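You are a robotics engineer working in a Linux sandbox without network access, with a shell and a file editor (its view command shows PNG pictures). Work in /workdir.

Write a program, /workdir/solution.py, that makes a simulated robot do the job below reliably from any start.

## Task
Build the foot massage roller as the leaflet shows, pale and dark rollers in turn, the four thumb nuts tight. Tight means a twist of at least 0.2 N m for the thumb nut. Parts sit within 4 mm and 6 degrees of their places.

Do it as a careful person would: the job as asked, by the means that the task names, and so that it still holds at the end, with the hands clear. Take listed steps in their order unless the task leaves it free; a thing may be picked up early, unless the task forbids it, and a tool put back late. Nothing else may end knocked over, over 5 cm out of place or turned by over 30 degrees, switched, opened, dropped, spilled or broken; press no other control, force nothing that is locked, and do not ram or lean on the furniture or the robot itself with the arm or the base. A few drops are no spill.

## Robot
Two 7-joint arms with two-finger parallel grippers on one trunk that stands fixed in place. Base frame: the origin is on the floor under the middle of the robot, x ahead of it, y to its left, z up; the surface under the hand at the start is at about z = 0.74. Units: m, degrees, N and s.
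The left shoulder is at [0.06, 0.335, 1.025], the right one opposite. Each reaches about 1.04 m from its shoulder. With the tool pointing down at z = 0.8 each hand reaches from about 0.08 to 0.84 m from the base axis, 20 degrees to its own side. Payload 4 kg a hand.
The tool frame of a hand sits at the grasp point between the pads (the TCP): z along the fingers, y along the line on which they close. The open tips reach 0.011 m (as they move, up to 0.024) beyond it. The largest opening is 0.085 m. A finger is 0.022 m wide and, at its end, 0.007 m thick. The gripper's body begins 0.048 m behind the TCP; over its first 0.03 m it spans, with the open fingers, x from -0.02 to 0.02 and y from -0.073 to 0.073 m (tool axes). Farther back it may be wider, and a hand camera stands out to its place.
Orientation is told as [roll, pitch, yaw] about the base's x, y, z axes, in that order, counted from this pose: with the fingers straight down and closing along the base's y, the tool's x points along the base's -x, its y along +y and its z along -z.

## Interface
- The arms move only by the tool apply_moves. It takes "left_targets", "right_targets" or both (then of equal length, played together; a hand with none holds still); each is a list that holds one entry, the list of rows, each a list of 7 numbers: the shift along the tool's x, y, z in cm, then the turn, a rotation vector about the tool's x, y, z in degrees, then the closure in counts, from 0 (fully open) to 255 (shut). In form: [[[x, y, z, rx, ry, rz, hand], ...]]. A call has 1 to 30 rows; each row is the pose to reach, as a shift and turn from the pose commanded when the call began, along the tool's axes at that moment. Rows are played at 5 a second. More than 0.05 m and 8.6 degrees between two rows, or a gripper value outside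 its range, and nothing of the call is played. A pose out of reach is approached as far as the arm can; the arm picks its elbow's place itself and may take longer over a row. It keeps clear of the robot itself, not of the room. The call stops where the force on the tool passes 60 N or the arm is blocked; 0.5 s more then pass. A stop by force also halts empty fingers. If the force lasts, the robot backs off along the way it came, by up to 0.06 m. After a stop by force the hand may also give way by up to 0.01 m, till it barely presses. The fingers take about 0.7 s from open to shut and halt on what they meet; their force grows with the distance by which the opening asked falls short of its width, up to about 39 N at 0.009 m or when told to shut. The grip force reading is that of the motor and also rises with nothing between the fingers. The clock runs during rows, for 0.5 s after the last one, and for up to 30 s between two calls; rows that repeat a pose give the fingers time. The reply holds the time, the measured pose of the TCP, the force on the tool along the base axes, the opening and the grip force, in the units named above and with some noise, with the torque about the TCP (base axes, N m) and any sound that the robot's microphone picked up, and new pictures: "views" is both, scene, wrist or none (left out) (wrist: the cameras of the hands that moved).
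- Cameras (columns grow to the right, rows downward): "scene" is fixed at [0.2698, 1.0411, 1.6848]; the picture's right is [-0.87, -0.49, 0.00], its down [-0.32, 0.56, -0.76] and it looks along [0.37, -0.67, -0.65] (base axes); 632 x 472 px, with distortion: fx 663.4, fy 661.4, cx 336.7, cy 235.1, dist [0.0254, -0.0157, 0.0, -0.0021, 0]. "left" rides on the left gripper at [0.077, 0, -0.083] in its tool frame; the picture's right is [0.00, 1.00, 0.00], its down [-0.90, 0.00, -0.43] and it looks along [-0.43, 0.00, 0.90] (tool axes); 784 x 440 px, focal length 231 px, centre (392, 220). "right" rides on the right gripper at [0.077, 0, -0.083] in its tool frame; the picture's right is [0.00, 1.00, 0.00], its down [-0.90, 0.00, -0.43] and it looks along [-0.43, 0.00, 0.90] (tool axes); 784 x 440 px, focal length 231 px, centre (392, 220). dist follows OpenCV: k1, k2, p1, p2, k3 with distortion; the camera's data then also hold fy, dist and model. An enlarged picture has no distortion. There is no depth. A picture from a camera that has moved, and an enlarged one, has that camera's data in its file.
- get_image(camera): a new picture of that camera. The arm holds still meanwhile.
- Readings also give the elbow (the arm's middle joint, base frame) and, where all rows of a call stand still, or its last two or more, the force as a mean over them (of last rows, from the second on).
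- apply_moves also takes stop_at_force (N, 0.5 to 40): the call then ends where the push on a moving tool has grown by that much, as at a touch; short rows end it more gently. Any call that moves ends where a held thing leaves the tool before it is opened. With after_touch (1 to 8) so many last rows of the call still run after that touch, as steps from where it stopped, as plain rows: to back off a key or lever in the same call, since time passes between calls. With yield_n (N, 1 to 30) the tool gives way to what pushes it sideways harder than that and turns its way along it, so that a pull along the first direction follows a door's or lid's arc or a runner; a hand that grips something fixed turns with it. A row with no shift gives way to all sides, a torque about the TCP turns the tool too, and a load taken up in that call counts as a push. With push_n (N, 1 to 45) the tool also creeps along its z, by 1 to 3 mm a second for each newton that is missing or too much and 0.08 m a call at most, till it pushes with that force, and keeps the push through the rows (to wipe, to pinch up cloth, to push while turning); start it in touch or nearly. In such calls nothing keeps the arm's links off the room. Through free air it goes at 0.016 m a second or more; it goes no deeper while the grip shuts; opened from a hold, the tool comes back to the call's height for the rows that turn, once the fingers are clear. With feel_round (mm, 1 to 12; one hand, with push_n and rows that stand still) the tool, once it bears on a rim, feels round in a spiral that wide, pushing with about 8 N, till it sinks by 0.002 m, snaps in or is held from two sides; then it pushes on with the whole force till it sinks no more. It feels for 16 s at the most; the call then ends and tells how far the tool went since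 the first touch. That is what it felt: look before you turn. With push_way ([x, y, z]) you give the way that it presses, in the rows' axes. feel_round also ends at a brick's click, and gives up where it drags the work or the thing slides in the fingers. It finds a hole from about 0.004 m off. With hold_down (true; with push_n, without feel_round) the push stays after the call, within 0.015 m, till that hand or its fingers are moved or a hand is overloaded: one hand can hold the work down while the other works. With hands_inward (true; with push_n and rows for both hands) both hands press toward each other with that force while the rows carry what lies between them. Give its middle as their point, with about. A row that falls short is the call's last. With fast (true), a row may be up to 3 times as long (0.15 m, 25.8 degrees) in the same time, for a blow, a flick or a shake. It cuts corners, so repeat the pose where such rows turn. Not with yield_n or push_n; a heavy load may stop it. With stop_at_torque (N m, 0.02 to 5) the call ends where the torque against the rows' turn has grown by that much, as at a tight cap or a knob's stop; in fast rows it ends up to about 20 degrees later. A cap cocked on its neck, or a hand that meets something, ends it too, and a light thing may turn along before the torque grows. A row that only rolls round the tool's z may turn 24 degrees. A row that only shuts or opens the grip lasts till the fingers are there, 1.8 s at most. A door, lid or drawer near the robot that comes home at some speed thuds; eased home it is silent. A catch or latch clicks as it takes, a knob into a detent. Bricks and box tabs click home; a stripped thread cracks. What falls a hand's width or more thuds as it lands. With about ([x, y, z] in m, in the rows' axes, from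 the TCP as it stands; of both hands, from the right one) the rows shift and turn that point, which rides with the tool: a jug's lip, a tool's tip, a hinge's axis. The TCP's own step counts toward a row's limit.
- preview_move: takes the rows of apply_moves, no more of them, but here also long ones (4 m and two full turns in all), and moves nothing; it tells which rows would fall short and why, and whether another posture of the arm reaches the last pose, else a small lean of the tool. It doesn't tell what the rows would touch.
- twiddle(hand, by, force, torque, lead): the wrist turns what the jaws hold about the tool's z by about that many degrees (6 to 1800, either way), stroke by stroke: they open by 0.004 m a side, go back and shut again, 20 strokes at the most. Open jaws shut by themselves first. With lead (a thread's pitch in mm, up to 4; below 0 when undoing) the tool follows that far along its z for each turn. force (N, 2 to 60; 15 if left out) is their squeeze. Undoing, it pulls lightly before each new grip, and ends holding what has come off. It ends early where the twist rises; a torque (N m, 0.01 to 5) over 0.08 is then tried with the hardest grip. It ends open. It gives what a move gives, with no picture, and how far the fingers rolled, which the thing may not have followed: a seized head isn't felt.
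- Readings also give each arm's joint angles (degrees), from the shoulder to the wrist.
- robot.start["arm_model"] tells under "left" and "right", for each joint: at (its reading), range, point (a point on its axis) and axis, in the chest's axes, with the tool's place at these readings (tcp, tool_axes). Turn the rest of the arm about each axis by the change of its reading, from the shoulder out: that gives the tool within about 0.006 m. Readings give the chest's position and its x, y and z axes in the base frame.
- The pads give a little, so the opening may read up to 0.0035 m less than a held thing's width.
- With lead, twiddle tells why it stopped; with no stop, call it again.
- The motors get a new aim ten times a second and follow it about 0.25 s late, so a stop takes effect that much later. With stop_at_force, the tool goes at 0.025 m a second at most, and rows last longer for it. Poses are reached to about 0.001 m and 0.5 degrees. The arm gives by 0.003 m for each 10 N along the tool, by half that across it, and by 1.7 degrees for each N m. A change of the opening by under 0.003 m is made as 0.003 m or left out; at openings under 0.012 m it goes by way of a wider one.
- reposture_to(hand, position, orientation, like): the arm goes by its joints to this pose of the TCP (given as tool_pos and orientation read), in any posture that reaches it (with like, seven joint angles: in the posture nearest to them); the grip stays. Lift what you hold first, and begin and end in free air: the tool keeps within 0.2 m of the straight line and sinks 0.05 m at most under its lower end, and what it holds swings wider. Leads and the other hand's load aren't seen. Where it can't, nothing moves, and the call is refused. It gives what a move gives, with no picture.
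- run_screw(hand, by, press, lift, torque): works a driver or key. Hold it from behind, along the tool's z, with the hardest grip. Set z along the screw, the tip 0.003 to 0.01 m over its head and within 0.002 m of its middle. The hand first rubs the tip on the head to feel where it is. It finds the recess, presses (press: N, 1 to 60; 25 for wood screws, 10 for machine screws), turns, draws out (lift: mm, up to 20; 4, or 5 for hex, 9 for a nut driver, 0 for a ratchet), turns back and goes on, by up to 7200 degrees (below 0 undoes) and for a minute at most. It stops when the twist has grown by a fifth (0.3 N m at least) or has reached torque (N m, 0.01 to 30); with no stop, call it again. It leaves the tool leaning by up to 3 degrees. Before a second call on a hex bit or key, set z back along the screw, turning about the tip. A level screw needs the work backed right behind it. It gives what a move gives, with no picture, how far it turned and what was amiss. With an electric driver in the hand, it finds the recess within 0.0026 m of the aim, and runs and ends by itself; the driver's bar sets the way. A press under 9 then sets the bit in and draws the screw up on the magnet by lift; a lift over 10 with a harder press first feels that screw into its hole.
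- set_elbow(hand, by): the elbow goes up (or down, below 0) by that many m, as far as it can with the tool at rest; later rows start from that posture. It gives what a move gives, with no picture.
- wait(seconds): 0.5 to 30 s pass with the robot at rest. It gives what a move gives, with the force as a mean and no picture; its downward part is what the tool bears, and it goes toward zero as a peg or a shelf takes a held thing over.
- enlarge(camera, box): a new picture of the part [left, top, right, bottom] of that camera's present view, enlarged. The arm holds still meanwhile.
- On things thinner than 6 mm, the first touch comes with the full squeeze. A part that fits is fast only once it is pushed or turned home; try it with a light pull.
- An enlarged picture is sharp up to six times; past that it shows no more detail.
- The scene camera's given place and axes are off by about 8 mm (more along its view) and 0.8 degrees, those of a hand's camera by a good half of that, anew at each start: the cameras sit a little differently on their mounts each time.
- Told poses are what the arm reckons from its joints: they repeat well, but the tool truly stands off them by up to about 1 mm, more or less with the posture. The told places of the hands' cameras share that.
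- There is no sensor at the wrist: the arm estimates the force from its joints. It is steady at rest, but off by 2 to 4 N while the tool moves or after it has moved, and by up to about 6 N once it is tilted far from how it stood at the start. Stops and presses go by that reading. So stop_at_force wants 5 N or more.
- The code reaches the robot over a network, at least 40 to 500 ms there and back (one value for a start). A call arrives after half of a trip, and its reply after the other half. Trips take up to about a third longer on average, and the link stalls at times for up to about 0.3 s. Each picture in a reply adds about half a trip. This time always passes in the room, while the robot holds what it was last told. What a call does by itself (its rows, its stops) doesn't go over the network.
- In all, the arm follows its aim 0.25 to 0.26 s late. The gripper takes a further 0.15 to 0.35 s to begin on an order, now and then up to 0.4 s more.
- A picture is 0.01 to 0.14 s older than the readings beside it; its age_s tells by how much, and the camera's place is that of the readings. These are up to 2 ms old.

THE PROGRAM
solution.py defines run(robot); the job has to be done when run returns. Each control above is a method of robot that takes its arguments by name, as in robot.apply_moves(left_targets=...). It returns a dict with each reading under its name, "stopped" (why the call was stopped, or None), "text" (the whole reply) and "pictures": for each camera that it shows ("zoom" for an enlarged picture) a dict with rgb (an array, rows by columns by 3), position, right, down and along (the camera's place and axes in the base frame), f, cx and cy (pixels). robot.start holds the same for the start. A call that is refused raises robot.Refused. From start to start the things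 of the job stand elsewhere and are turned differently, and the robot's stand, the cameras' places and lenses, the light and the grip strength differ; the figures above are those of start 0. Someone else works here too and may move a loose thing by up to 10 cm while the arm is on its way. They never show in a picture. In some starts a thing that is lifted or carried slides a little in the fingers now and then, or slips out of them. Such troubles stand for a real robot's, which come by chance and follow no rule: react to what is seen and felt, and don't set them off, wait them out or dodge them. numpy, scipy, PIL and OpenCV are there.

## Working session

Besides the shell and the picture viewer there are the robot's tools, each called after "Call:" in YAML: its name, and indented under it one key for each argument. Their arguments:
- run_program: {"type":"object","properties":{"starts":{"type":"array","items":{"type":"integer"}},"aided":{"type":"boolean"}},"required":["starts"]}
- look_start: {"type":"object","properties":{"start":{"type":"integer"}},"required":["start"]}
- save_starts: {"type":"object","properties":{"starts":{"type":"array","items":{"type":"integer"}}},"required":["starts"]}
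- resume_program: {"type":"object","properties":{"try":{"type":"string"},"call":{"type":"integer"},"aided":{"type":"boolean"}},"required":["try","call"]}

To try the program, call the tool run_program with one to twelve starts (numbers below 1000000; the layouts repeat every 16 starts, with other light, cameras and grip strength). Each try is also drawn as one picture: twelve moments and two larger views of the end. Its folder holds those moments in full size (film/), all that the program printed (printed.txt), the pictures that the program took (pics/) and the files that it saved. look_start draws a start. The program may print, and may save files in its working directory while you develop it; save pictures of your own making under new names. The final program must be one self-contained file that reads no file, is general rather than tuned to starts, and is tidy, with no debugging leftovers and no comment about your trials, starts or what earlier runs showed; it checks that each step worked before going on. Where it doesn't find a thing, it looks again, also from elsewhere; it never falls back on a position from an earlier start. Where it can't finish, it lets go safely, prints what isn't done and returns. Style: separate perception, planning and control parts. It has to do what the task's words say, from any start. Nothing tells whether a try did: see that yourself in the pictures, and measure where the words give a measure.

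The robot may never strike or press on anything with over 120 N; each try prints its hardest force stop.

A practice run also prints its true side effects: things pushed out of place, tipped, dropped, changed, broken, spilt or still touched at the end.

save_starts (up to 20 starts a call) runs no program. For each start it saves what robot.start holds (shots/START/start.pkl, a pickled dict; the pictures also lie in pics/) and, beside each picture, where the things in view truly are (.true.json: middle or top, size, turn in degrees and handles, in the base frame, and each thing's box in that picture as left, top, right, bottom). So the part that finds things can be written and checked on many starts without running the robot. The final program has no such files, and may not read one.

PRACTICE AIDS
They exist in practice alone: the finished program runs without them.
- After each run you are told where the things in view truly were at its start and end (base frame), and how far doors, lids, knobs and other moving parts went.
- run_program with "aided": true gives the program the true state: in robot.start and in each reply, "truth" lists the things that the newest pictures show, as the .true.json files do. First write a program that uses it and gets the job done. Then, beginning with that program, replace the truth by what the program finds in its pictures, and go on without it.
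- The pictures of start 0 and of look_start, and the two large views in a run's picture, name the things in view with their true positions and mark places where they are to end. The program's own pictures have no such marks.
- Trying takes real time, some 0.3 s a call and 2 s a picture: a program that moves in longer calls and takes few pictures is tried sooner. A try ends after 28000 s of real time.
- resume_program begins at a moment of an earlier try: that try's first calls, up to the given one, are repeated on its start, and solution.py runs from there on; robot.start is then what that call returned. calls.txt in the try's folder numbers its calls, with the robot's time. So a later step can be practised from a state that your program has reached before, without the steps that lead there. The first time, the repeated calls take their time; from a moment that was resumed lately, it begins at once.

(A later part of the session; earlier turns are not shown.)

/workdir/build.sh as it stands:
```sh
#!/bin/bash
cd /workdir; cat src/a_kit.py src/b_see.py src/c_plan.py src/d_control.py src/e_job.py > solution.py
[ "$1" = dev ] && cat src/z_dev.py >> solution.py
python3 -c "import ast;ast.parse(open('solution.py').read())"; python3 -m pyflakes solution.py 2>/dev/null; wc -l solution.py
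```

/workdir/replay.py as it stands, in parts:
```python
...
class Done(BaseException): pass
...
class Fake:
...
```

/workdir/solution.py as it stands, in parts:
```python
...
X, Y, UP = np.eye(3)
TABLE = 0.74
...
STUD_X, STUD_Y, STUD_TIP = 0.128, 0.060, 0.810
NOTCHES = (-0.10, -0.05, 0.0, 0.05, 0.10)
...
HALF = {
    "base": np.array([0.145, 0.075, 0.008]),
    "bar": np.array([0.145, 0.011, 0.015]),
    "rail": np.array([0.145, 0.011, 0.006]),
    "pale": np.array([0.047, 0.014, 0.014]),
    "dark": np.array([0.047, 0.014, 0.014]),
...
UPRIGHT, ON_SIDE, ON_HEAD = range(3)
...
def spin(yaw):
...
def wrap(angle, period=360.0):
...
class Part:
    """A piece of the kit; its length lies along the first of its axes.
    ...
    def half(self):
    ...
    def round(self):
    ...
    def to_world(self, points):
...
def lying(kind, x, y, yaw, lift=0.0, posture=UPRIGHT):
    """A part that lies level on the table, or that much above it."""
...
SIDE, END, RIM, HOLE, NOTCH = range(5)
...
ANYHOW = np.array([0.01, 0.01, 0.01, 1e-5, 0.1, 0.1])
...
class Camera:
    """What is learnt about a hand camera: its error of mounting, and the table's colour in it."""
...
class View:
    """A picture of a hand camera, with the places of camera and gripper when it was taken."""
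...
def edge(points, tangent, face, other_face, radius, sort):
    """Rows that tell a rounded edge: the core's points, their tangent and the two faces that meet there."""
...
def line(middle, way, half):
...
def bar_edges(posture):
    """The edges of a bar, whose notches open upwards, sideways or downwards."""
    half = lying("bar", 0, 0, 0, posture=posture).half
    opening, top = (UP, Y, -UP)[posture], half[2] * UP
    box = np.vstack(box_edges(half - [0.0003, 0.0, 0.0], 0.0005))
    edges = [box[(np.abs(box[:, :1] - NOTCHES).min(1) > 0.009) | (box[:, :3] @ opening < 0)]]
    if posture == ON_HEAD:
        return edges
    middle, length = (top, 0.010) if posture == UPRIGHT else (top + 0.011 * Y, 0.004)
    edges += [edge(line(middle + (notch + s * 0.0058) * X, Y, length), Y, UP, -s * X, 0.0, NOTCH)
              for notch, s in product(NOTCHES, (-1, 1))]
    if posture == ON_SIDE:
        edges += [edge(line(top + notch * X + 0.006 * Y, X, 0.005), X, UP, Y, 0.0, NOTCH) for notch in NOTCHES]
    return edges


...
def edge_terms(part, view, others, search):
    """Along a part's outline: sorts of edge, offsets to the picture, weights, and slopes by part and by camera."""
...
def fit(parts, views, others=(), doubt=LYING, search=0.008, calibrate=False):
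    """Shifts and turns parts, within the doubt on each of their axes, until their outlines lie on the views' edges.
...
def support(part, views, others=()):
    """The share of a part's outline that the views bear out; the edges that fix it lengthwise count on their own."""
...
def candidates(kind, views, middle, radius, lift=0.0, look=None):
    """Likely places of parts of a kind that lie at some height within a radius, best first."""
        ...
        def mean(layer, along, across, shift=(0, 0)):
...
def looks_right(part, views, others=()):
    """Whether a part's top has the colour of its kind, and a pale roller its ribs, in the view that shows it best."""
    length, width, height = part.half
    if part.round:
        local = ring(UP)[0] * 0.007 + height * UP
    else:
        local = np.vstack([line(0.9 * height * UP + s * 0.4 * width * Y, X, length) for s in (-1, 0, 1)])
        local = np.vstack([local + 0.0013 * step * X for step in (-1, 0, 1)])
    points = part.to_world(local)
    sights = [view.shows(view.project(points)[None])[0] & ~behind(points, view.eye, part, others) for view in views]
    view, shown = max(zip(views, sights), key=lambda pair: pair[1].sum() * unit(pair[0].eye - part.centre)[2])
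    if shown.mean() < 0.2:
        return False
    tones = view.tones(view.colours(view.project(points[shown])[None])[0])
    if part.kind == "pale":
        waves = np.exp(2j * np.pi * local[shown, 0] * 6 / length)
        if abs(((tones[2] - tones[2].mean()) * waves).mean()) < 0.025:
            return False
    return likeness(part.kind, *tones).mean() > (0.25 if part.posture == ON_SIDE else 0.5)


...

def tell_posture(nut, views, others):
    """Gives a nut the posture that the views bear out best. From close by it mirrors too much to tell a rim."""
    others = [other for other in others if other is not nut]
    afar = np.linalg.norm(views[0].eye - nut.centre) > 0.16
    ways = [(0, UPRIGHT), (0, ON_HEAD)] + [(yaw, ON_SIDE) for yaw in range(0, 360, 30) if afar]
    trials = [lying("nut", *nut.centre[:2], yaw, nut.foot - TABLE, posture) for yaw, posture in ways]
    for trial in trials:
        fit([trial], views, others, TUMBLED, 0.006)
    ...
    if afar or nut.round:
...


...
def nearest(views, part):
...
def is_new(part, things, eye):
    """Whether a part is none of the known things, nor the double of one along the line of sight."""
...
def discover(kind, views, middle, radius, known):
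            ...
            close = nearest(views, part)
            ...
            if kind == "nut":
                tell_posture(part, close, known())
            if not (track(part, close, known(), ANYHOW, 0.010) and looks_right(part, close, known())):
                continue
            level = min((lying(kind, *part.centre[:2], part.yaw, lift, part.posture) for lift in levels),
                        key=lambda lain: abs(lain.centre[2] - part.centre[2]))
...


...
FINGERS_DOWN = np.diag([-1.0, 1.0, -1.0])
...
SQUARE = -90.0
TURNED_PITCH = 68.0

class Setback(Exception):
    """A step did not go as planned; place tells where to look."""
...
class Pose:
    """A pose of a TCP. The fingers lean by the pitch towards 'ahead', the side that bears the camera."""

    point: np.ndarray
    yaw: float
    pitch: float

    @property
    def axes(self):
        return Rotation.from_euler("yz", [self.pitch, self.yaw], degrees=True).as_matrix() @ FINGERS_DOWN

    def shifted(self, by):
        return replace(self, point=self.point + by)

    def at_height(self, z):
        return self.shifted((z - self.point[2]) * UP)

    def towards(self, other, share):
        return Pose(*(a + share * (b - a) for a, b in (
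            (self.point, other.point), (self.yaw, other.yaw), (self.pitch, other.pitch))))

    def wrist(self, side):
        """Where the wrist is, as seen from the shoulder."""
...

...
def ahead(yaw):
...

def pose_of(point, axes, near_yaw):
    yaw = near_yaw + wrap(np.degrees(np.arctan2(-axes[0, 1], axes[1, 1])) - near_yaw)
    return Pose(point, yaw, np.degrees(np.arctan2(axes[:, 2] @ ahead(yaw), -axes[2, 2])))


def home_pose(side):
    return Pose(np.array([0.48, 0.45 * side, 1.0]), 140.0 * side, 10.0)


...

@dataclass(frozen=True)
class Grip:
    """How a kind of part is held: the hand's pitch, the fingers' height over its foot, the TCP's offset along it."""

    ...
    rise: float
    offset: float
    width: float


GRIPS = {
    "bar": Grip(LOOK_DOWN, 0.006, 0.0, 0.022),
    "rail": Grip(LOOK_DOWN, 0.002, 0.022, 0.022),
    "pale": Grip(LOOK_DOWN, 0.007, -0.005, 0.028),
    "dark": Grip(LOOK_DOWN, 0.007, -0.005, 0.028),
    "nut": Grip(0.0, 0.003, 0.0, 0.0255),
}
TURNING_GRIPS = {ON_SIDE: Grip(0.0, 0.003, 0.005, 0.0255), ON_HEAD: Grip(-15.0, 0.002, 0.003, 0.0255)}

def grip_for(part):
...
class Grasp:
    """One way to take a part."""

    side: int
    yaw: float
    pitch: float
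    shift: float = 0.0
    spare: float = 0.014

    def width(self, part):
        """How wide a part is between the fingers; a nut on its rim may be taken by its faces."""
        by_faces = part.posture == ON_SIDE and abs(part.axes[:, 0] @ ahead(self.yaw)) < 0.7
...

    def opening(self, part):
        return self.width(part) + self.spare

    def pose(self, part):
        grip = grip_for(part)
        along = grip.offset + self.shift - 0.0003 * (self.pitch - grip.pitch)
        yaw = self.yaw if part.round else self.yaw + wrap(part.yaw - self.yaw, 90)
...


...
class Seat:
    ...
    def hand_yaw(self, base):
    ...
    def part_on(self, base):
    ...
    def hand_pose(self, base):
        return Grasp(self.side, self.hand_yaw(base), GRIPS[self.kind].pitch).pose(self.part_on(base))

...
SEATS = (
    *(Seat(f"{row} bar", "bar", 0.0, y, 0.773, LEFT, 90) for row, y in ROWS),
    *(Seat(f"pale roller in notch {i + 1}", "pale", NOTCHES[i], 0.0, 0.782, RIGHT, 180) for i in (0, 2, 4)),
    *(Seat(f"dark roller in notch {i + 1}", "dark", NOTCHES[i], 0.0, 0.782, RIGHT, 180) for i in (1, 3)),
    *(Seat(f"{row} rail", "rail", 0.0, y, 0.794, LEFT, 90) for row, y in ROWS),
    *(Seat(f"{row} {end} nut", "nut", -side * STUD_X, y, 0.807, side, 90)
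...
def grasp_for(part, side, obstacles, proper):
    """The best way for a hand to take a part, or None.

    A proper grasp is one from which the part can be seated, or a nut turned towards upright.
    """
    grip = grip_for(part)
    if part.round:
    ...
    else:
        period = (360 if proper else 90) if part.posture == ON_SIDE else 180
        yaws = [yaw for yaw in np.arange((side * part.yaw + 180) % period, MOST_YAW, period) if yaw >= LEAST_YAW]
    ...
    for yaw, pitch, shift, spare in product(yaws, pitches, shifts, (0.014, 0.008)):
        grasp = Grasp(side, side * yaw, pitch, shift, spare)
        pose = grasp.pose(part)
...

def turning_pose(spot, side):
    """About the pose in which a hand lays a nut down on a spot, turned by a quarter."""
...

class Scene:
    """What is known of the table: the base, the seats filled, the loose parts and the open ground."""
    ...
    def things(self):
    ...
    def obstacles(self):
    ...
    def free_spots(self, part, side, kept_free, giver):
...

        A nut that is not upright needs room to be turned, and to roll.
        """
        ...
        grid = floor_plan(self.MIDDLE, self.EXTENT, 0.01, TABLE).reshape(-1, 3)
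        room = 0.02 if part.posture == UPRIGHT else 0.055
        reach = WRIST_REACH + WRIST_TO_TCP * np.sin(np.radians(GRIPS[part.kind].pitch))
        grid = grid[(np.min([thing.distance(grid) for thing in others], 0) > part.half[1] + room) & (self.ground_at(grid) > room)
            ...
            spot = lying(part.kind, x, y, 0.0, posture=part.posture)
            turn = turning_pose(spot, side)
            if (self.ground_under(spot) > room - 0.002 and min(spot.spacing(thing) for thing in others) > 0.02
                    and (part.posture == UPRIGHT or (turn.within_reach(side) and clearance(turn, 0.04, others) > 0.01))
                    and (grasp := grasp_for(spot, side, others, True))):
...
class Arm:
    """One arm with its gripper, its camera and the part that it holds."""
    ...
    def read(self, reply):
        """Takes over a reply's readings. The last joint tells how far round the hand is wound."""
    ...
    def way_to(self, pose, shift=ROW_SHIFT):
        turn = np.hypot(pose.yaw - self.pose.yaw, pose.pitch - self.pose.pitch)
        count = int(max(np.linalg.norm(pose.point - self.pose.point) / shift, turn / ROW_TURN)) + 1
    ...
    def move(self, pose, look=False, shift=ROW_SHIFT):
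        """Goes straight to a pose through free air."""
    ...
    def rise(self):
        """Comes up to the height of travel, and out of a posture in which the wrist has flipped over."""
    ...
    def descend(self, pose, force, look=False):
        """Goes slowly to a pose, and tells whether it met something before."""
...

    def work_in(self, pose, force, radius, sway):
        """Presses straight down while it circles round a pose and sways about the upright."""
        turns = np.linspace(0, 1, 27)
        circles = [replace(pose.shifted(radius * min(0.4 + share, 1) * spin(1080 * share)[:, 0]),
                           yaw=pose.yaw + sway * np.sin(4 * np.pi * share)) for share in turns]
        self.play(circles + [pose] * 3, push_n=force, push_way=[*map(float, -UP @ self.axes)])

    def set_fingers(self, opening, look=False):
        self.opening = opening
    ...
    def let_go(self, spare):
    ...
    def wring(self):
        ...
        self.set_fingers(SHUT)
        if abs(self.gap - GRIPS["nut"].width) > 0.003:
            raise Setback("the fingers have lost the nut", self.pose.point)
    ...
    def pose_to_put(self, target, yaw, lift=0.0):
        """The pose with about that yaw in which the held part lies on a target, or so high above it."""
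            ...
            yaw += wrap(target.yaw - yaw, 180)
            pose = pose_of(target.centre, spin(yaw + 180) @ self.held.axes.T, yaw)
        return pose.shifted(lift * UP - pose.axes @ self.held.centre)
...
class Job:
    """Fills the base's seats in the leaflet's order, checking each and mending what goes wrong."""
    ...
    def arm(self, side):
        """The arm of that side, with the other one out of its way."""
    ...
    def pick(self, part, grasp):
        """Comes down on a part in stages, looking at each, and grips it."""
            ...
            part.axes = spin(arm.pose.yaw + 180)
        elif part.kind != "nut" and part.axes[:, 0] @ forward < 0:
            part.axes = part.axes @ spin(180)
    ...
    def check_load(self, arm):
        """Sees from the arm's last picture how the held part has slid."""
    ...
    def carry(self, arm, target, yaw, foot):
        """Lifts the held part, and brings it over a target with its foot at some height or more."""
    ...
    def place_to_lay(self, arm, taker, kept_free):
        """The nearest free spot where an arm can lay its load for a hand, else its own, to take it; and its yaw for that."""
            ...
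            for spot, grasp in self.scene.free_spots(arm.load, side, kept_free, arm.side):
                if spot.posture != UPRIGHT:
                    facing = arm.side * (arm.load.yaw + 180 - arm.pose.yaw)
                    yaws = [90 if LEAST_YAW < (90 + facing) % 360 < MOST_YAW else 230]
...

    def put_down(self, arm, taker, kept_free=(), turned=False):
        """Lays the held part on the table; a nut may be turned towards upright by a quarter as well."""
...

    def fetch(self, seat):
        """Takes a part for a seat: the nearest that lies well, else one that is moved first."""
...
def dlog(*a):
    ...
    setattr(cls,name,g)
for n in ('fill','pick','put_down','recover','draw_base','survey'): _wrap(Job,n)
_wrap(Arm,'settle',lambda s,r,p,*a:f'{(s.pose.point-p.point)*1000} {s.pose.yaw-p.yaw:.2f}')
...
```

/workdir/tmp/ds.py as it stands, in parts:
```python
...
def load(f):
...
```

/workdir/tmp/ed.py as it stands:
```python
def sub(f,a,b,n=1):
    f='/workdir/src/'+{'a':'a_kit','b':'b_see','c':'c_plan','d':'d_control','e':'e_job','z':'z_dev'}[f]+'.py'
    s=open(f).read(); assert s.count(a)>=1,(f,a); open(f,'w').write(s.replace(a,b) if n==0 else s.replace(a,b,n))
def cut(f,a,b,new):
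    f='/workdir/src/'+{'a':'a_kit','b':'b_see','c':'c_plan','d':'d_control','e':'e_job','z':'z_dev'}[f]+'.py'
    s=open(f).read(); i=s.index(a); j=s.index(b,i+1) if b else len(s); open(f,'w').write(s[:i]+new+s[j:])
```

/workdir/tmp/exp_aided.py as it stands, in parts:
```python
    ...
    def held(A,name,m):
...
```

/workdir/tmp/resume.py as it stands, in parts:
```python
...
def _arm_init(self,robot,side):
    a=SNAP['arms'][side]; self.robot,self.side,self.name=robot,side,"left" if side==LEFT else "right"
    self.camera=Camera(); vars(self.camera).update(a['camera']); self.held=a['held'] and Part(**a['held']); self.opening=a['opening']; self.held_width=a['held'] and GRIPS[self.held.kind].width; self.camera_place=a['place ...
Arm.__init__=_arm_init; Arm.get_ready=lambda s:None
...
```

View /workdir/tmp/a.png

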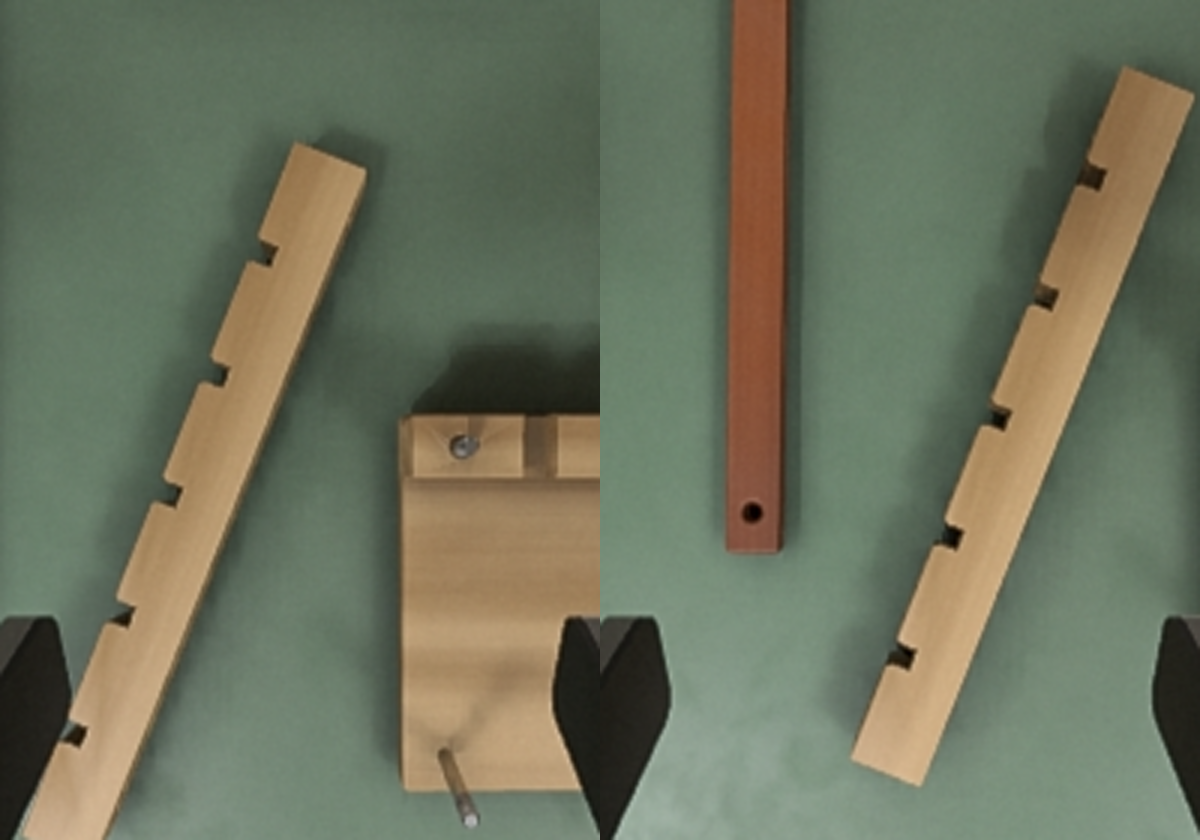

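```bash
cd /workdir/tmp && cat > e4.py <<'EOF'
from ed import *
cut('b','''    middle, length = (top, 0.010) if''','''    return edges


def nut_edges''','''    middle, length, width = (top, 0.010, 0.0058) if posture == UPRIGHT else (top + 0.009 * Y, 0.004, 0.0042)
    edges += [edge(line(middle + (notch + s * width) * X, Y, length), Y, UP, -s * X, 0.0, NOTCH)
              for notch, s in product(NOTCHES, (-1, 1))]
    if posture == ON_SIDE:
        edges += [edge(line(top + notch * X + 0.005 * Y, X, width), X, UP, Y, 0.0, NOTCH) for notch in NOTCHES]
''')
EOF
python3 e4.py; cat > views.py <<'EOF'
"""views.py run... : stores the views and known things of each take_stock of a run"""
import sys,io,contextlib; sys.path.insert(0,'/workdir')
from replay import *
for run in sys.argv[1:]:
    G={'__name__':'sol'}; exec(open('/workdir/'+run+'/solution.py').read(),G); keep=[]; v0=G['Arm'].view; t0=G['Scene'].take_stock
    def view(self):
        v=v0(self); v.n=G['NOW']['n']; v.side=self.name; return v
    G['Arm'].view=view
    def ts(self,views,middle,radius):
        keep.append(dict(n=G['NOW']['n'],middle=middle,radius=radius,things=[dict(vars(t)) for t in self.things()],views=[dict(n=v.n,side=v.side,told_eye=v.told_eye,gripper=v.gripper,camera=dict(vars(v.camera))) for v in views]))
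        if len(keep)>=int(__import__('os').environ.get('N',1)): raise Done()
        return t0(self,views,middle,radius)
    G['Scene'].take_stock=ts
    with contextlib.redirect_stdout(io.StringIO()): G['run'](Fake('/workdir/'+run))
    pickle.dump(keep,open('/workdir/'+run+'/stock.pkl','wb'))
EOF
cat >> ds.py <<'EOF'
def stocks(run):
    from types import SimpleNamespace as NS
    R=[r for r in pickle.load(open(run+'/rec.pkl','rb')) if not isinstance(r[2],str)]
    for k in pickle.load(open(run+'/stock.pkl','rb')):
        k=NS(**k); k.things=[Part(**o) for o in k.things]; V=[]; T={}
        for p in k.views:
            c=Camera(); c.__dict__.update(p['camera']); pic=dict(R[p['n']][2]['pictures'][p['side']]); pic['rgb']=cv2.imdecode(pic['rgb'],1); V.append(View(c,pic,p['told_eye'],p['gripper']))
            for t in R[p['n']][2].get('truth',[]): T[tuple(np.round(t['centre'],2))]=t
        k.views=V; k.truth=list(T.values()); yield k
EOF
cat > t32.py <<'EOF'
from ds import *
def marks(p,views,others,sort):
    T=[edge_terms(p,v,others,0.0) for v in views]; s,o,w=(np.concatenate([t[i] for t in T]) for i in range(3)); m=(np.abs(o)<1.2)&(w>0.1); return m[s==sort].mean() if (s==sort).any() else -1
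for run in sorted(glob.glob('/workdir/runs/*/stock.pkl')):
  for k in stocks(run[:-10]):
    for c in candidates('bar',k.views,k.middle,k.radius)[:3]:
        if not is_new(c,k.things,nearest(k.views,c)[0].eye): continue
        T=min((t for t in k.truth if 'bar' in t['name']),key=lambda t:np.linalg.norm(t['centre']-c.centre)); V=nearest(k.views,c); out=[]
        for turn,po in ((0,0),(0,1),(180,1),(0,2)):
            q=lying('bar',*c.centre[:2],c.yaw+turn,0,po); fit([q],V,k.things,ANYHOW,0.010); out.append(f'{support(q,V,k.things):.2f} n{marks(q,V,k.things,NOTCH):.2f} h{marks(q,V,k.things,HOLE):.2f} z{(q.foot-TABLE)*1000:4.1f} |')
        print(run[-13:-10],k.n,f'tilt {T["tilt"]} d {np.linalg.norm((T["centre"]-c.centre)[:2])*1000:3.0f}',*out)
EOF
cd ..; (N=3 python3 tmp/views.py runs/025_start178; python3 tmp/views.py runs/025_start179 runs/025_start18[0-3]) & python3 tmp/views.py runs/025_start18[4-9] runs/023_start17[0-3]; wait; cd tmp; python3 t32.py
```

```text
170 28 tilt 0 d   1 0.98 n1.00 h1.00 z-0.3 | 0.50 n0.48 h-1.00 z-0.5 | 0.56 n0.40 h-1.00 z 6.5 | 0.94 n-1.00 h1.00 z-0.5 |
170 28 tilt 0 d   1 0.99 n1.00 h0.98 z-0.1 | 0.44 n0.55 h-1.00 z 4.5 | 0.44 n0.59 h-1.00 z 2.9 | 0.94 n-1.00 h0.97 z-0.2 |
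170 28 tilt 0 d 824 0.07 n0.20 h0.15 z-5.6 | 0.02 n0.00 h-1.00 z-7.2 | 0.06 n0.16 h-1.00 z 6.8 | 0.05 n-1.00 h0.15 z-8.2 |
171 28 tilt 0 d   2 0.94 n0.87 h0.89 z-0.1 | 0.48 n0.78 h-1.00 z 3.9 | 0.43 n0.54 h-1.00 z 4.5 | 0.92 n-1.00 h0.91 z-0.1 |
171 28 tilt 0 d   1 0.91 n0.86 h0.84 z-0.2 | 0.50 n0.54 h-1.00 z 1.0 | 0.57 n0.59 h-1.00 z 5.5 | 0.91 n-1.00 h0.88 z-0.3 |
171 28 tilt 0 d 755 0.08 n0.38 h0.00 z-2.0 | 0.20 n0.00 h-1.00 z-33.2 | 0.25 n0.57 h-1.00 z-0.6 | 0.61 n-1.00 h0.50 z-58.8 |
172 28 tilt 0 d   1 0.93 n0.99 h1.00 z-0.3 | 0.58 n0.70 h-1.00 z 3.6 | 0.44 n0.59 h-1.00 z 4.1 | 0.90 n-1.00 h1.00 z-0.5 |
172 28 tilt 0 d   0 0.93 n0.98 h1.00 z-0.3 | 0.49 n0.48 h-1.00 z 0.6 | 0.55 n0.55 h-1.00 z 5.2 | 0.90 n-1.00 h1.00 z-0.4 |
172 28 tilt 0 d 281 0.20 n0.32 h0.00 z 2.3 | 0.20 n0.00 h-1.00 z-2.4 | 0.49 n0.29 h-1.00 z-19.4 | 0.20 n-1.00 h0.00 z 2.1 |
173 28 tilt 0 d   2 0.99 n1.00 h1.00 z-0.5 | 0.58 n0.39 h-1.00 z 2.0 | 0.48 n0.62 h-1.00 z 5.2 | 0.95 n-1.00 h1.00 z-0.6 |
173 28 tilt 0 d   1 0.99 n0.99 h0.97 z-1.0 | 0.50 n0.47 h-1.00 z 4.0 | 0.32 n0.61 h-1.00 z 3.2 | 0.93 n-1.00 h0.97 z-1.1 |
173 28 tilt 0 d 823 0.36 n0.19 h0.16 z-6.8 | 0.18 n0.06 h-1.00 z-0.3 | 0.20 n0.00 h-1.00 z-15.9 | 0.33 n-1.00 h0.13 z-12.3 |
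178 28 tilt 0 d   0 0.97 n1.00 h0.92 z 0.4 | 0.44 n0.66 h-1.00 z 3.1 | 0.53 n0.54 h-1.00 z 4.7 | 0.92 n-1.00 h0.92 z 0.3 |
178 28 tilt 0 d   1 0.98 n1.00 h0.96 z 0.4 | 0.52 n0.50 h-1.00 z 2.1 | 0.64 n0.56 h-1.00 z 6.3 | 0.94 n-1.00 h0.96 z 0.3 |
178 28 tilt 0 d 826 0.09 n0.10 h0.12 z-1.9 | 0.06 n0.00 h-1.00 z-8.8 | 0.22 n0.14 h-1.00 z-0.9 | 0.06 n-1.00 h0.16 z-7.3 |
178 123 tilt 90 d   4 0.20 n0.34 h0.00 z-8.1 | 0.90 n0.97 h-1.00 z 0.2 | 0.20 n0.00 h-1.00 z 0.2 | 0.20 n-1.00 h0.00 z 3.5 |
178 123 tilt 90 d 241 0.33 n0.03 h0.12 z-3.5 | 0.25 n0.05 h-1.00 z-3.7 | 0.36 n0.22 h-1.00 z-3.0 | 0.33 n-1.00 h0.12 z-4.7 |
178 123 tilt 0 d 208 0.13 n0.28 h0.19 z-13.6 | 0.11 n0.07 h-1.00 z-16.6 | 0.12 n0.03 h-1.00 z-15.1 | 0.11 n-1.00 h0.09 z-32.4 |
178 132 tilt 90 d   3 0.21 n0.30 h0.01 z-4.7 | 0.91 n1.00 h-1.00 z 0.3 | 0.20 n0.00 h-1.00 z 0.3 | 0.20 n-1.00 h0.00 z-2.9 |
178 132 tilt 0 d 631 0.08 n0.15 h0.17 z-0.1 | 0.06 n0.00 h-1.00 z-5.3 | 0.09 n0.17 h-1.00 z-1.2 | 0.05 n-1.00 h0.12 z-3.2 |
178 132 tilt 0 d 544 0.11 n0.38 h0.00 z-8.1 | 0.08 n0.00 h-1.00 z-10.8 | 0.13 n0.30 h-1.00 z-32.6 | 0.11 n-1.00 h0.09 z-30.2 |
179 28 tilt 0 d   0 0.96 n0.99 h1.00 z 0.1 | 0.46 n0.66 h-1.00 z 0.1 | 0.51 n0.66 h-1.00 z 5.1 | 0.93 n-1.00 h1.00 z 0.0 |
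179 28 tilt 0 d   3 0.96 n1.00 h0.89 z-0.2 | 0.56 n0.66 h-1.00 z 3.4 | 0.40 n0.62 h-1.00 z 2.1 | 0.92 n-1.00 h0.89 z-0.4 |
179 28 tilt 0 d 507 0.17 n0.00 h0.00 z-6.5 | 0.23 n0.00 h-1.00 z 5.8 | 0.20 n0.00 h-1.00 z 5.6 | 0.18 n-1.00 h0.00 z-0.7 |
180 28 tilt 0 d   1 0.98 n0.98 h1.00 z 0.2 | 0.52 n0.67 h-1.00 z 3.7 | 0.37 n0.57 h-1.00 z 3.4 | 0.93 n-1.00 h1.00 z 0.2 |
180 28 tilt 0 d   0 0.96 n0.96 h0.96 z 0.2 | 0.54 n0.57 h-1.00 z 1.8 | 0.48 n0.63 h-1.00 z 5.6 | 0.93 n-1.00 h0.98 z 0.2 |
180 28 tilt 0 d 222 0.04 n0.00 h0.00 z-19.4 | 0.09 n0.12 h-1.00 z-5.8 | 0.13 n0.00 h-1.00 z-20.1 | 0.08 n-1.00 h0.00 z-6.1 |
181 28 tilt 0 d   1 0.91 n0.90 h0.94 z 0.4 | 0.47 n0.56 h-1.00 z 0.1 | 0.54 n0.64 h-1.00 z 5.7 | 0.89 n-1.00 h0.95 z 0.3 |
181 28 tilt 0 d   4 0.96 n0.96 h0.99 z 0.3 | 0.58 n0.74 h-1.00 z 4.5 | 0.43 n0.61 h-1.00 z 4.3 | 0.93 n-1.00 h1.00 z 0.2 |
181 28 tilt 0 d 310 0.20 n0.35 h0.00 z-2.5 | 0.08 n0.25 h-1.00 z-21.3 | 0.06 n0.12 h-1.00 z-24.2 | 0.27 n-1.00 h0.07 z-7.8 |
182 28 tilt 0 d   1 0.94 n0.96 h0.87 z-0.5 | 0.49 n0.60 h-1.00 z 2.8 | 0.51 n0.68 h-1.00 z 5.2 | 0.91 n-1.00 h0.92 z-0.5 |
182 28 tilt 0 d   2 0.91 n0.86 h0.97 z-0.2 | 0.45 n0.63 h-1.00 z 2.0 | 0.45 n0.49 h-1.00 z 2.5 | 0.89 n-1.00 h0.94 z-0.2 |
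182 28 tilt 0 d 458 0.12 n0.00 h0.25 z-9.8 | 0.13 n0.00 h-1.00 z 6.5 | 0.14 n0.00 h-1.00 z 7.6 | 0.14 n-1.00 h0.25 z-4.8 |
183 28 tilt 0 d   1 0.99 n0.93 h1.00 z 0.2 | 0.53 n0.59 h-1.00 z 2.0 | 0.60 n0.53 h-1.00 z 5.9 | 0.95 n-1.00 h1.00 z 0.2 |
183 28 tilt 0 d   1 0.99 n0.96 h1.00 z 0.2 | 0.46 n0.56 h-1.00 z 4.7 | 0.49 n0.53 h-1.00 z 5.1 | 0.95 n-1.00 h1.00 z 0.1 |
183 28 tilt 0 d 521 0.09 n0.00 h0.25 z-8.0 | 0.12 n-1.00 h-1.00 z-11.4 | 0.16 n0.17 h-1.00 z 5.1 | 0.12 n-1.00 h0.25 z-1.7 |
184 28 tilt 0 d   0 0.94 n0.99 h0.97 z-0.1 | 0.45 n0.59 h-1.00 z 1.3 | 0.53 n0.70 h-1.00 z 1.6 | 0.91 n-1.00 h0.97 z-0.3 |
184 28 tilt 0 d   1 0.99 n0.97 h0.96 z-0.2 | 0.55 n0.65 h-1.00 z 0.2 | 0.53 n0.47 h-1.00 z 5.1 | 0.95 n-1.00 h0.96 z-0.2 |
184 28 tilt 0 d 194 0.43 n0.00 h0.23 z-8.8 | 0.20 n0.00 h-1.00 z-2.5 | 0.52 n-1.00 h-1.00 z-2.6 | 0.43 n-1.00 h0.23 z-9.3 |
185 28 tilt 0 d   2 0.97 n0.97 h0.83 z-0.1 | 0.50 n0.51 h-1.00 z 2.6 | 0.62 n0.48 h-1.00 z 6.1 | 0.93 n-1.00 h0.84 z-0.1 |
185 28 tilt 0 d   1 0.96 n1.00 h0.79 z 0.1 | 0.39 n0.53 h-1.00 z 4.3 | 0.54 n0.62 h-1.00 z 4.1 | 0.91 n-1.00 h0.80 z-0.1 |
185 28 tilt 0 d 339 0.07 n0.22 h0.00 z 1.0 | 0.04 n0.00 h-1.00 z-2.3 | 0.03 n0.08 h-1.00 z 0.5 | 0.04 n-1.00 h0.00 z-14.6 |
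186 28 tilt 0 d   1 0.99 n1.00 h1.00 z 0.4 | 0.52 n0.52 h-1.00 z 0.4 | 0.55 n0.49 h-1.00 z 6.6 | 0.95 n-1.00 h1.00 z 0.3 |
186 28 tilt 0 d   1 0.99 n1.00 h0.99 z 0.4 | 0.52 n0.47 h-1.00 z 4.8 | 0.45 n0.59 h-1.00 z 2.8 | 0.94 n-1.00 h0.99 z 0.3 |
186 28 tilt 0 d 308 0.20 n0.34 h0.00 z-7.8 | 0.07 n0.29 h-1.00 z-9.5 | 0.06 n0.12 h-1.00 z-9.2 | 0.29 n-1.00 h0.09 z11.8 |
187 28 tilt 0 d   1 0.98 n0.97 h1.00 z-0.0 | 0.54 n0.50 h-1.00 z 1.7 | 0.58 n0.60 h-1.00 z 6.0 | 0.94 n-1.00 h1.00 z 0.0 |
187 28 tilt 0 d   2 0.97 n0.98 h1.00 z-0.1 | 0.57 n0.69 h-1.00 z 4.3 | 0.35 n0.62 h-1.00 z 5.1 | 0.93 n-1.00 h1.00 z-0.2 |
187 28 tilt 0 d 296 0.06 n0.16 h0.04 z-11.4 | 0.03 n0.00 h-1.00 z-10.5 | 0.03 n0.06 h-1.00 z-20.2 | 0.05 n-1.00 h0.12 z-18.0 |
188 28 tilt 0 d   1 0.93 n0.98 h1.00 z 0.7 | 0.57 n0.65 h-1.00 z 4.7 | 0.41 n0.53 h-1.00 z 4.6 | 0.90 n-1.00 h1.00 z 0.7 |
188 28 tilt 0 d   1 0.96 n0.94 h1.00 z 0.9 | 0.52 n0.45 h-1.00 z 1.2 | 0.52 n0.47 h-1.00 z 6.7 | 0.95 n-1.00 h1.00 z 0.9 |
188 28 tilt 0 d 550 0.13 n-1.00 h0.00 z-0.7 | 0.15 n-1.00 h-1.00 z 8.7 | 0.15 n0.00 h-1.00 z 8.1 | 0.13 n-1.00 h0.00 z-4.1 |
189 28 tilt 0 d   1 0.99 n1.00 h0.97 z 0.1 | 0.50 n0.50 h-1.00 z 2.8 | 0.59 n0.51 h-1.00 z 6.0 | 0.95 n-1.00 h0.98 z-0.0 |
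189 28 tilt 0 d   1 0.98 n0.95 h0.97 z-0.4 | 0.32 n0.50 h-1.00 z 3.7 | 0.53 n0.49 h-1.00 z 4.0 | 0.94 n-1.00 h0.98 z-0.5 |
189 28 tilt 0 d 547 0.15 n0.36 h0.07 z-12.6 | 0.10 n0.05 h-1.00 z-9.2 | 0.13 n0.19 h-1.00 z 0.7 | 0.12 n-1.00 h0.44 z-7.1 |
```

```bash
cd /workdir/tmp && cat > e5.py <<'EOF'
from ed import *
# perception
sub('b','def tell_posture(nut, views, others):','''def tell_bar_posture(bar, views, others):
    """Gives a bar the posture that the views bear out best."""
    trials = [lying("bar", *bar.centre[:2], bar.yaw + turn, bar.foot - TABLE, posture)
              for turn, posture in ((0, UPRIGHT), (0, ON_SIDE), (180, ON_SIDE), (0, ON_HEAD))]
    for trial in trials:
        fit([trial], views, others, ANYHOW, 0.010)
    best = max(trials, key=lambda trial: support(trial, views, others) - 0.06 * (trial.posture == ON_HEAD))
    bar.centre, bar.axes, bar.posture = best.centre, best.axes, best.posture


def tell_posture(nut, views, others):''')
sub('b','''                tell_posture(part, close, known())
''','''                tell_posture(part, close, known())
            elif kind == "bar":
                tell_bar_posture(part, close, known())
''')
sub('b','> (0.25 if part.posture == ON_SIDE else 0.5)','> (0.25 if part.kind == "nut" and not part.round else 0.5)')
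for f in 'bce': sub(f,'tell_posture','tell_nut_posture',0)
sub('z','tell_posture','tell_nut_posture',0)
# poses
sub('c','TURNED_PITCH = 68.0','NUT_TIPPING, BAR_TIPPING = 68.0, 55.0')
sub('c','TURNED_PITCH','NUT_TIPPING',0); sub('d','TURNED_PITCH','NUT_TIPPING',0)
sub('c','''"""A pose of a TCP. The fingers lean by the pitch towards 'ahead', the side that bears the camera."""''','''"""A pose of a TCP. The fingers lean by the pitch towards 'ahead', the side that bears the camera, and by the roll sideways."""''')
sub('c','''    yaw: float
    pitch: float

    @property
    def axes(self):
        return Rotation.from_euler("yz", [self.pitch, self.yaw], degrees=True).as_matrix() @ FINGERS_DOWN
''','''    yaw: float
    pitch: float
    roll: float = 0.0

    @property
    def angles(self):
        return np.array([self.yaw, self.pitch, self.roll])

    @property
    def axes(self):
        return Rotation.from_euler("ZXY", [self.yaw, self.roll, self.pitch], degrees=True).as_matrix() @ FINGERS_DOWN
''')
cut('c','        return Pose(*(a + share','    def wrist(','''        return Pose(self.point + share * (other.point - self.point), *self.angles + share * (other.angles - self.angles))

''')
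cut('c','def pose_of(','def home_pose(','''def pose_of(point, axes, near_yaw):
    """The pose with such axes; a slight roll is dropped."""
    yaw, roll, pitch = Rotation.from_matrix(axes @ FINGERS_DOWN).as_euler("ZXY", degrees=True)
    return Pose(point, near_yaw + wrap(yaw - near_yaw), pitch, roll if abs(roll) > 1.5 else 0.0)


''')
sub('d','turn = np.hypot(pose.yaw - self.pose.yaw, pose.pitch - self.pose.pitch)','turn = np.linalg.norm(pose.angles - self.pose.angles)')
sub('d','spin(yaw + 180) @ self.held.axes.T','spin(yaw + 180 * (self.held.axes[0, 0] > 0)) @ self.held.axes.T')
# grips
cut('c','TURNING_GRIPS = ','@dataclass(frozen=True)\nclass Grasp','''TIPPING_GRIPS = {
    ("nut", ON_SIDE): Grip(0.0, 0.003, 0.005),
    ("nut", ON_HEAD): Grip(-15.0, 0.002, 0.003),
    ("bar", ON_SIDE): Grip(0.0, 0.015, 0.0),
    ("bar", ON_HEAD): Grip(0.0, 0.022, 0.0),
}


''')
sub('c','''    offset: float
    width: float
''','''    offset: float
''')
for a,b in (('0.0, 0.022),\n    "rail"','0.0),\n    "rail"'),('0.022, 0.022)','0.022)'),('-0.005, 0.028)','-0.005)'),('0.003, 0.0, 0.0255)','0.003, 0.0)')): sub('c',a,b,0)
sub('c','''    side: int
    yaw: float
    pitch: float
    shift''','''    side: int
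    grip: Grip
    yaw: float
    pitch: float
    shift''')
cut('c','        """How wide a part is between','    def opening(','''        """How wide a part is between the fingers; a nut on its side may be taken by its faces."""
        return 2 * part.half[1 if abs(part.axes[:, 0] @ ahead(self.yaw)) > 0.7 or part.round else 0]

''')
sub('c','''        grip = grip_for(part)
        along''','''        grip = self.grip
        along''')
sub('c','''        return Grasp(self.side, self.hand_yaw(base), GRIPS[self.kind].pitch).pose(self.part_on(base))''','''        grip = GRIPS[self.kind]
        return Grasp(self.side, grip, self.hand_yaw(base), grip.pitch).pose(self.part_on(base))''')
sub('c','''or a nut turned towards upright.
    """
    grip = grip_for(part)''','''or tipped towards upright.
    """
    grip = TIPPING_GRIPS[part.kind, part.posture] if proper and part.posture != UPRIGHT else GRIPS[part.kind]''')
sub('c','period = (360 if proper else 90) if part.posture == ON_SIDE else 180','period = (360 if proper else 90) if part.kind == "nut" else 180')
sub('c','grasp = Grasp(side, side * yaw,','grasp = Grasp(side, grip, side * yaw,')
sub('d','GRIPS["nut"].width','2 * HALF["nut"][0]')
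cut('c','def turning_pose(','class Scene','''def nut_tipping_pose(spot, side):
    """About the pose in which a hand lays a nut down on a spot, tipped by a quarter."""
    return Pose(np.array([*spot.centre[:2], TABLE + 0.02]), 90.0 * side, NUT_TIPPING)


def bar_tipping_spot(base, posture, shift=0.0):
    """A bar on the middle of the base's board, where there is room to tip it towards the robot."""
    x, y, _ = base.to_world([0.0, 0.005 - shift, 0.0])
    return lying("bar", x, y, base.yaw, base.top - TABLE, posture)


def bar_tipping_pose(pose, bar):
    """The pose of a hand that holds a lying bar, once it has tipped it beyond its balance on one edge."""
    edge_point = bar.to_world(-bar.half * [0, 1, 1])
    turn = Rotation.from_rotvec(BAR_TIPPING * bar.axes[:, 0], degrees=True).as_matrix()
    return pose_of(edge_point + turn @ (pose.point - edge_point), turn @ pose.axes, pose.yaw)


''')
sub('c','A nut that is not upright needs room to be turned, and to roll.','A nut that is not upright needs room to be tipped, and to roll.')
sub('c','        room = 0.02 if part.posture == UPRIGHT else 0.055\n','        to_tip = part.kind == "nut" and part.posture != UPRIGHT\n        room = 0.055 if to_tip else 0.02\n')
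sub('c','turn = turning_pose(spot, side)','turn = nut_tipping_pose(spot, side)')
sub('c','and (part.posture == UPRIGHT or (turn','and (not to_tip or (turn')
# job
sub('e','elif part.kind != "nut" and part.axes[:, 0] @ forward < 0:','elif part.posture != ON_SIDE and part.axes[:, 0] @ forward < 0:')
sub('e','''                if spot.posture != UPRIGHT:
                    facing''','''                if spot.kind == "nut" and spot.posture != UPRIGHT:
                    facing''')
cut('e','    def put_down(','    def fetch(','''    def put_down(self, arm, taker, kept_free=(), tipped=False):
        """Lays the held part on the table; a nut may be tipped towards upright by a quarter as well."""
        spot, yaw = self.place_to_lay(arm, taker, kept_free)
        self.carry(arm, spot, yaw, TABLE)
        self.check_load(arm)
        spot = lying(spot.kind, *spot.centre[:2], arm.load.yaw, posture=spot.posture - tipped)
        if tipped:
            arm.move(arm.pose_to_put(spot, yaw, 0.015))
        arm.descend(arm.pose_to_put(spot, yaw, -0.001), 9)
        arm.let_go(0.010)
        self.scene.loose.append(spot)

    def tip_bar(self, arm):
        """Stands the held bar on one edge on the base's board, and lets it sink onto its next face."""
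        base = self.scene.base
        spot = bar_tipping_spot(base, arm.held.posture)
        yaw = arm.side * 180 + (-90 if arm.held.axes[0, 0] > 0 else 90)
        self.carry(arm, spot, yaw, STUD_TIP + 0.01)
        pose = bar_tipping_pose(arm.pose_to_put(spot, yaw), spot)
        arm.move(pose.shifted(0.015 * UP), shift=0.01)
        arm.descend(pose.shifted(-0.001 * UP), 9)
        arm.let_go(0.004)
        arm.move(pose.shifted(0.002 * UP - 0.03 * spot.axes[:, 1]), shift=0.004)
        self.scene.loose.append(bar_tipping_spot(base, spot.posture - 1, spot.half[1] + spot.half[2]))
        arm.rise()

    def relocate(self, part, side, kept_free=()):
        """Moves a part to a free place where a hand can take it, or one step nearer to lying upright."""
        tumbled = part.posture != UPRIGHT
        for proper, mover in product((True, False), (side, -side)):
            if grasp := grasp_for(part, mover, self.scene.obstacles(), proper):
                self.pick(part, grasp)
                if proper and tumbled and part.kind == "bar":
                    return self.tip_bar(self.arms[mover])
                return self.put_down(self.arms[mover], mover if tumbled else side, kept_free, proper and tumbled)
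        raise Setback(f"the {part.kind} part cannot be taken where it lies")

''')
# rosette
cut('d','    def work_in(','    def set_fingers(','''    def work_in(self, pose, force, radius, sway):
        """Presses straight down while it goes to and fro through a pose, each time another way, and sways about the upright."""
        strokes = [replace(pose.shifted(radius * np.sin(9 * np.pi * share) * spin(200 * share)[:, 0]),
                           yaw=pose.yaw + sway * np.sin(4 * np.pi * share)) for share in np.linspace(0, 1, 28)[1:]]
        self.play(strokes + [pose] * 3, push_n=force, push_way=[*map(float, -UP @ self.axes)])

''')
sub('z',"for n in ('fill','pick','put_down',","for n in ('fill','pick','put_down','tip_bar',")
EOF
python3 e5.py; cd ..; sed -i "s/GRIPS\[self.held.kind\].width/2*self.held.half[1]/" tmp/resume.py; ./build.sh dev && python3 tmp/resume.py runs/025_start178 118 && cat >> solution.py <<'EOF'
SEATS_ALL=SEATS
Job.still_to_do=lambda self:[s for s in SEATS[:2] if s not in self.scene.filled]
ATTEMPTS=3
_tb=Job.tip_bar
def tb(self,arm):
    p0=Arm.play
    def play(s,poses,look=False,**o):
        p0(s,poses,True,**o); dlog('      play',s.pose.point*1000,s.pose.angles,s.joints,s.gap,s.reply[s.name+'_wrist_force'],[(t['centre'],t['tilt']) for t in NOW['truth'] if 'bar' in t['name']])
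    Arm.play=play
    try: _tb(self,arm)
    finally: Arm.play=p0
Job.tip_bar=tb
EOF
```

```text
1705 solution.py
```

Call:
resume_program:
  try: "025_start178"
  call: 118
  aided: true

```text
start 178: the program ran to its end; ended at 378 s after 58 calls; force stops 0; side effects: none; picture: runs/026_start178/film.png
truly, at the start (base frame, m): roller base middle [0.801, 0.067, 0.775], turned -93.0 degrees; notched bar middle [0.716, 0.252, 0.755], turned 3.0 degrees; top rail middle [0.783, 0.382, 0.746], turned -1.0 degrees; notched bar middle [0.709, 0.316, 0.755], turned -7.0 degrees; top rail middle [0.745, 0.483, 0.746], turned -1.0 degrees; ribbed roller middle [0.752, -0.16, 0.762], turned -89.0 degrees; studded roller middle [0.755, -0.31, 0.762], turned -89.0 degrees; ribbed roller middle [0.753, -0.21, 0.762], turned -89.0 degrees; studded roller middle [0.755, -0.36, 0.762], turned -89.0 degrees; ribbed roller middle [0.754, -0.26, 0.762], turned -89.0 degrees; thumb nut middle [0.668, 0.07, 0.747], turned -172.0 degrees; thumb nut middle [0.676, -0.025, 0.747], turned 175.0 degrees; thumb nut middle [0.616, 0.017, 0.747], turned 154.0 degrees; thumb nut middle [0.612, -0.054, 0.747], turned -148.0 degrees; roller rest middle [0.754, -0.26, 0.746], turned -89.0 degrees
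truly, at the end (base frame, m): roller base middle [0.65, 0.05, 0.775], turned -90.0 degrees; notched bar middle [0.711, 0.05, 0.773], turned -90.0 degrees; top rail middle [0.783, 0.382, 0.746], turned -1.0 degrees; notched bar middle [0.59, 0.049, 0.773], turned -90.0 degrees; top rail middle [0.745, 0.483, 0.746], turned -1.0 degrees; ribbed roller middle [0.752, -0.16, 0.762], turned -89.0 degrees; studded roller middle [0.755, -0.31, 0.762], turned -89.0 degrees; ribbed roller middle [0.753, -0.21, 0.762], turned -89.0 degrees; studded roller middle [0.755, -0.36, 0.762], turned -89.0 degrees; ribbed roller middle [0.754, -0.26, 0.762], turned -89.0 degrees; thumb nut middle [0.54, 0.081, 0.747], turned -142.0 degrees; thumb nut middle [0.67, -0.13, 0.747], turned -171.0 degrees; thumb nut middle [0.54, 0.02, 0.747], turned 124.0 degrees; thumb nut middle [0.541, -0.05, 0.747], turned -178.0 degrees; roller rest middle [0.754, -0.26, 0.746], turned -89.0 degrees
near bar: the bar part slipped out
The foot massage roller is built.
clock 378 calls 58 cpu 7
```

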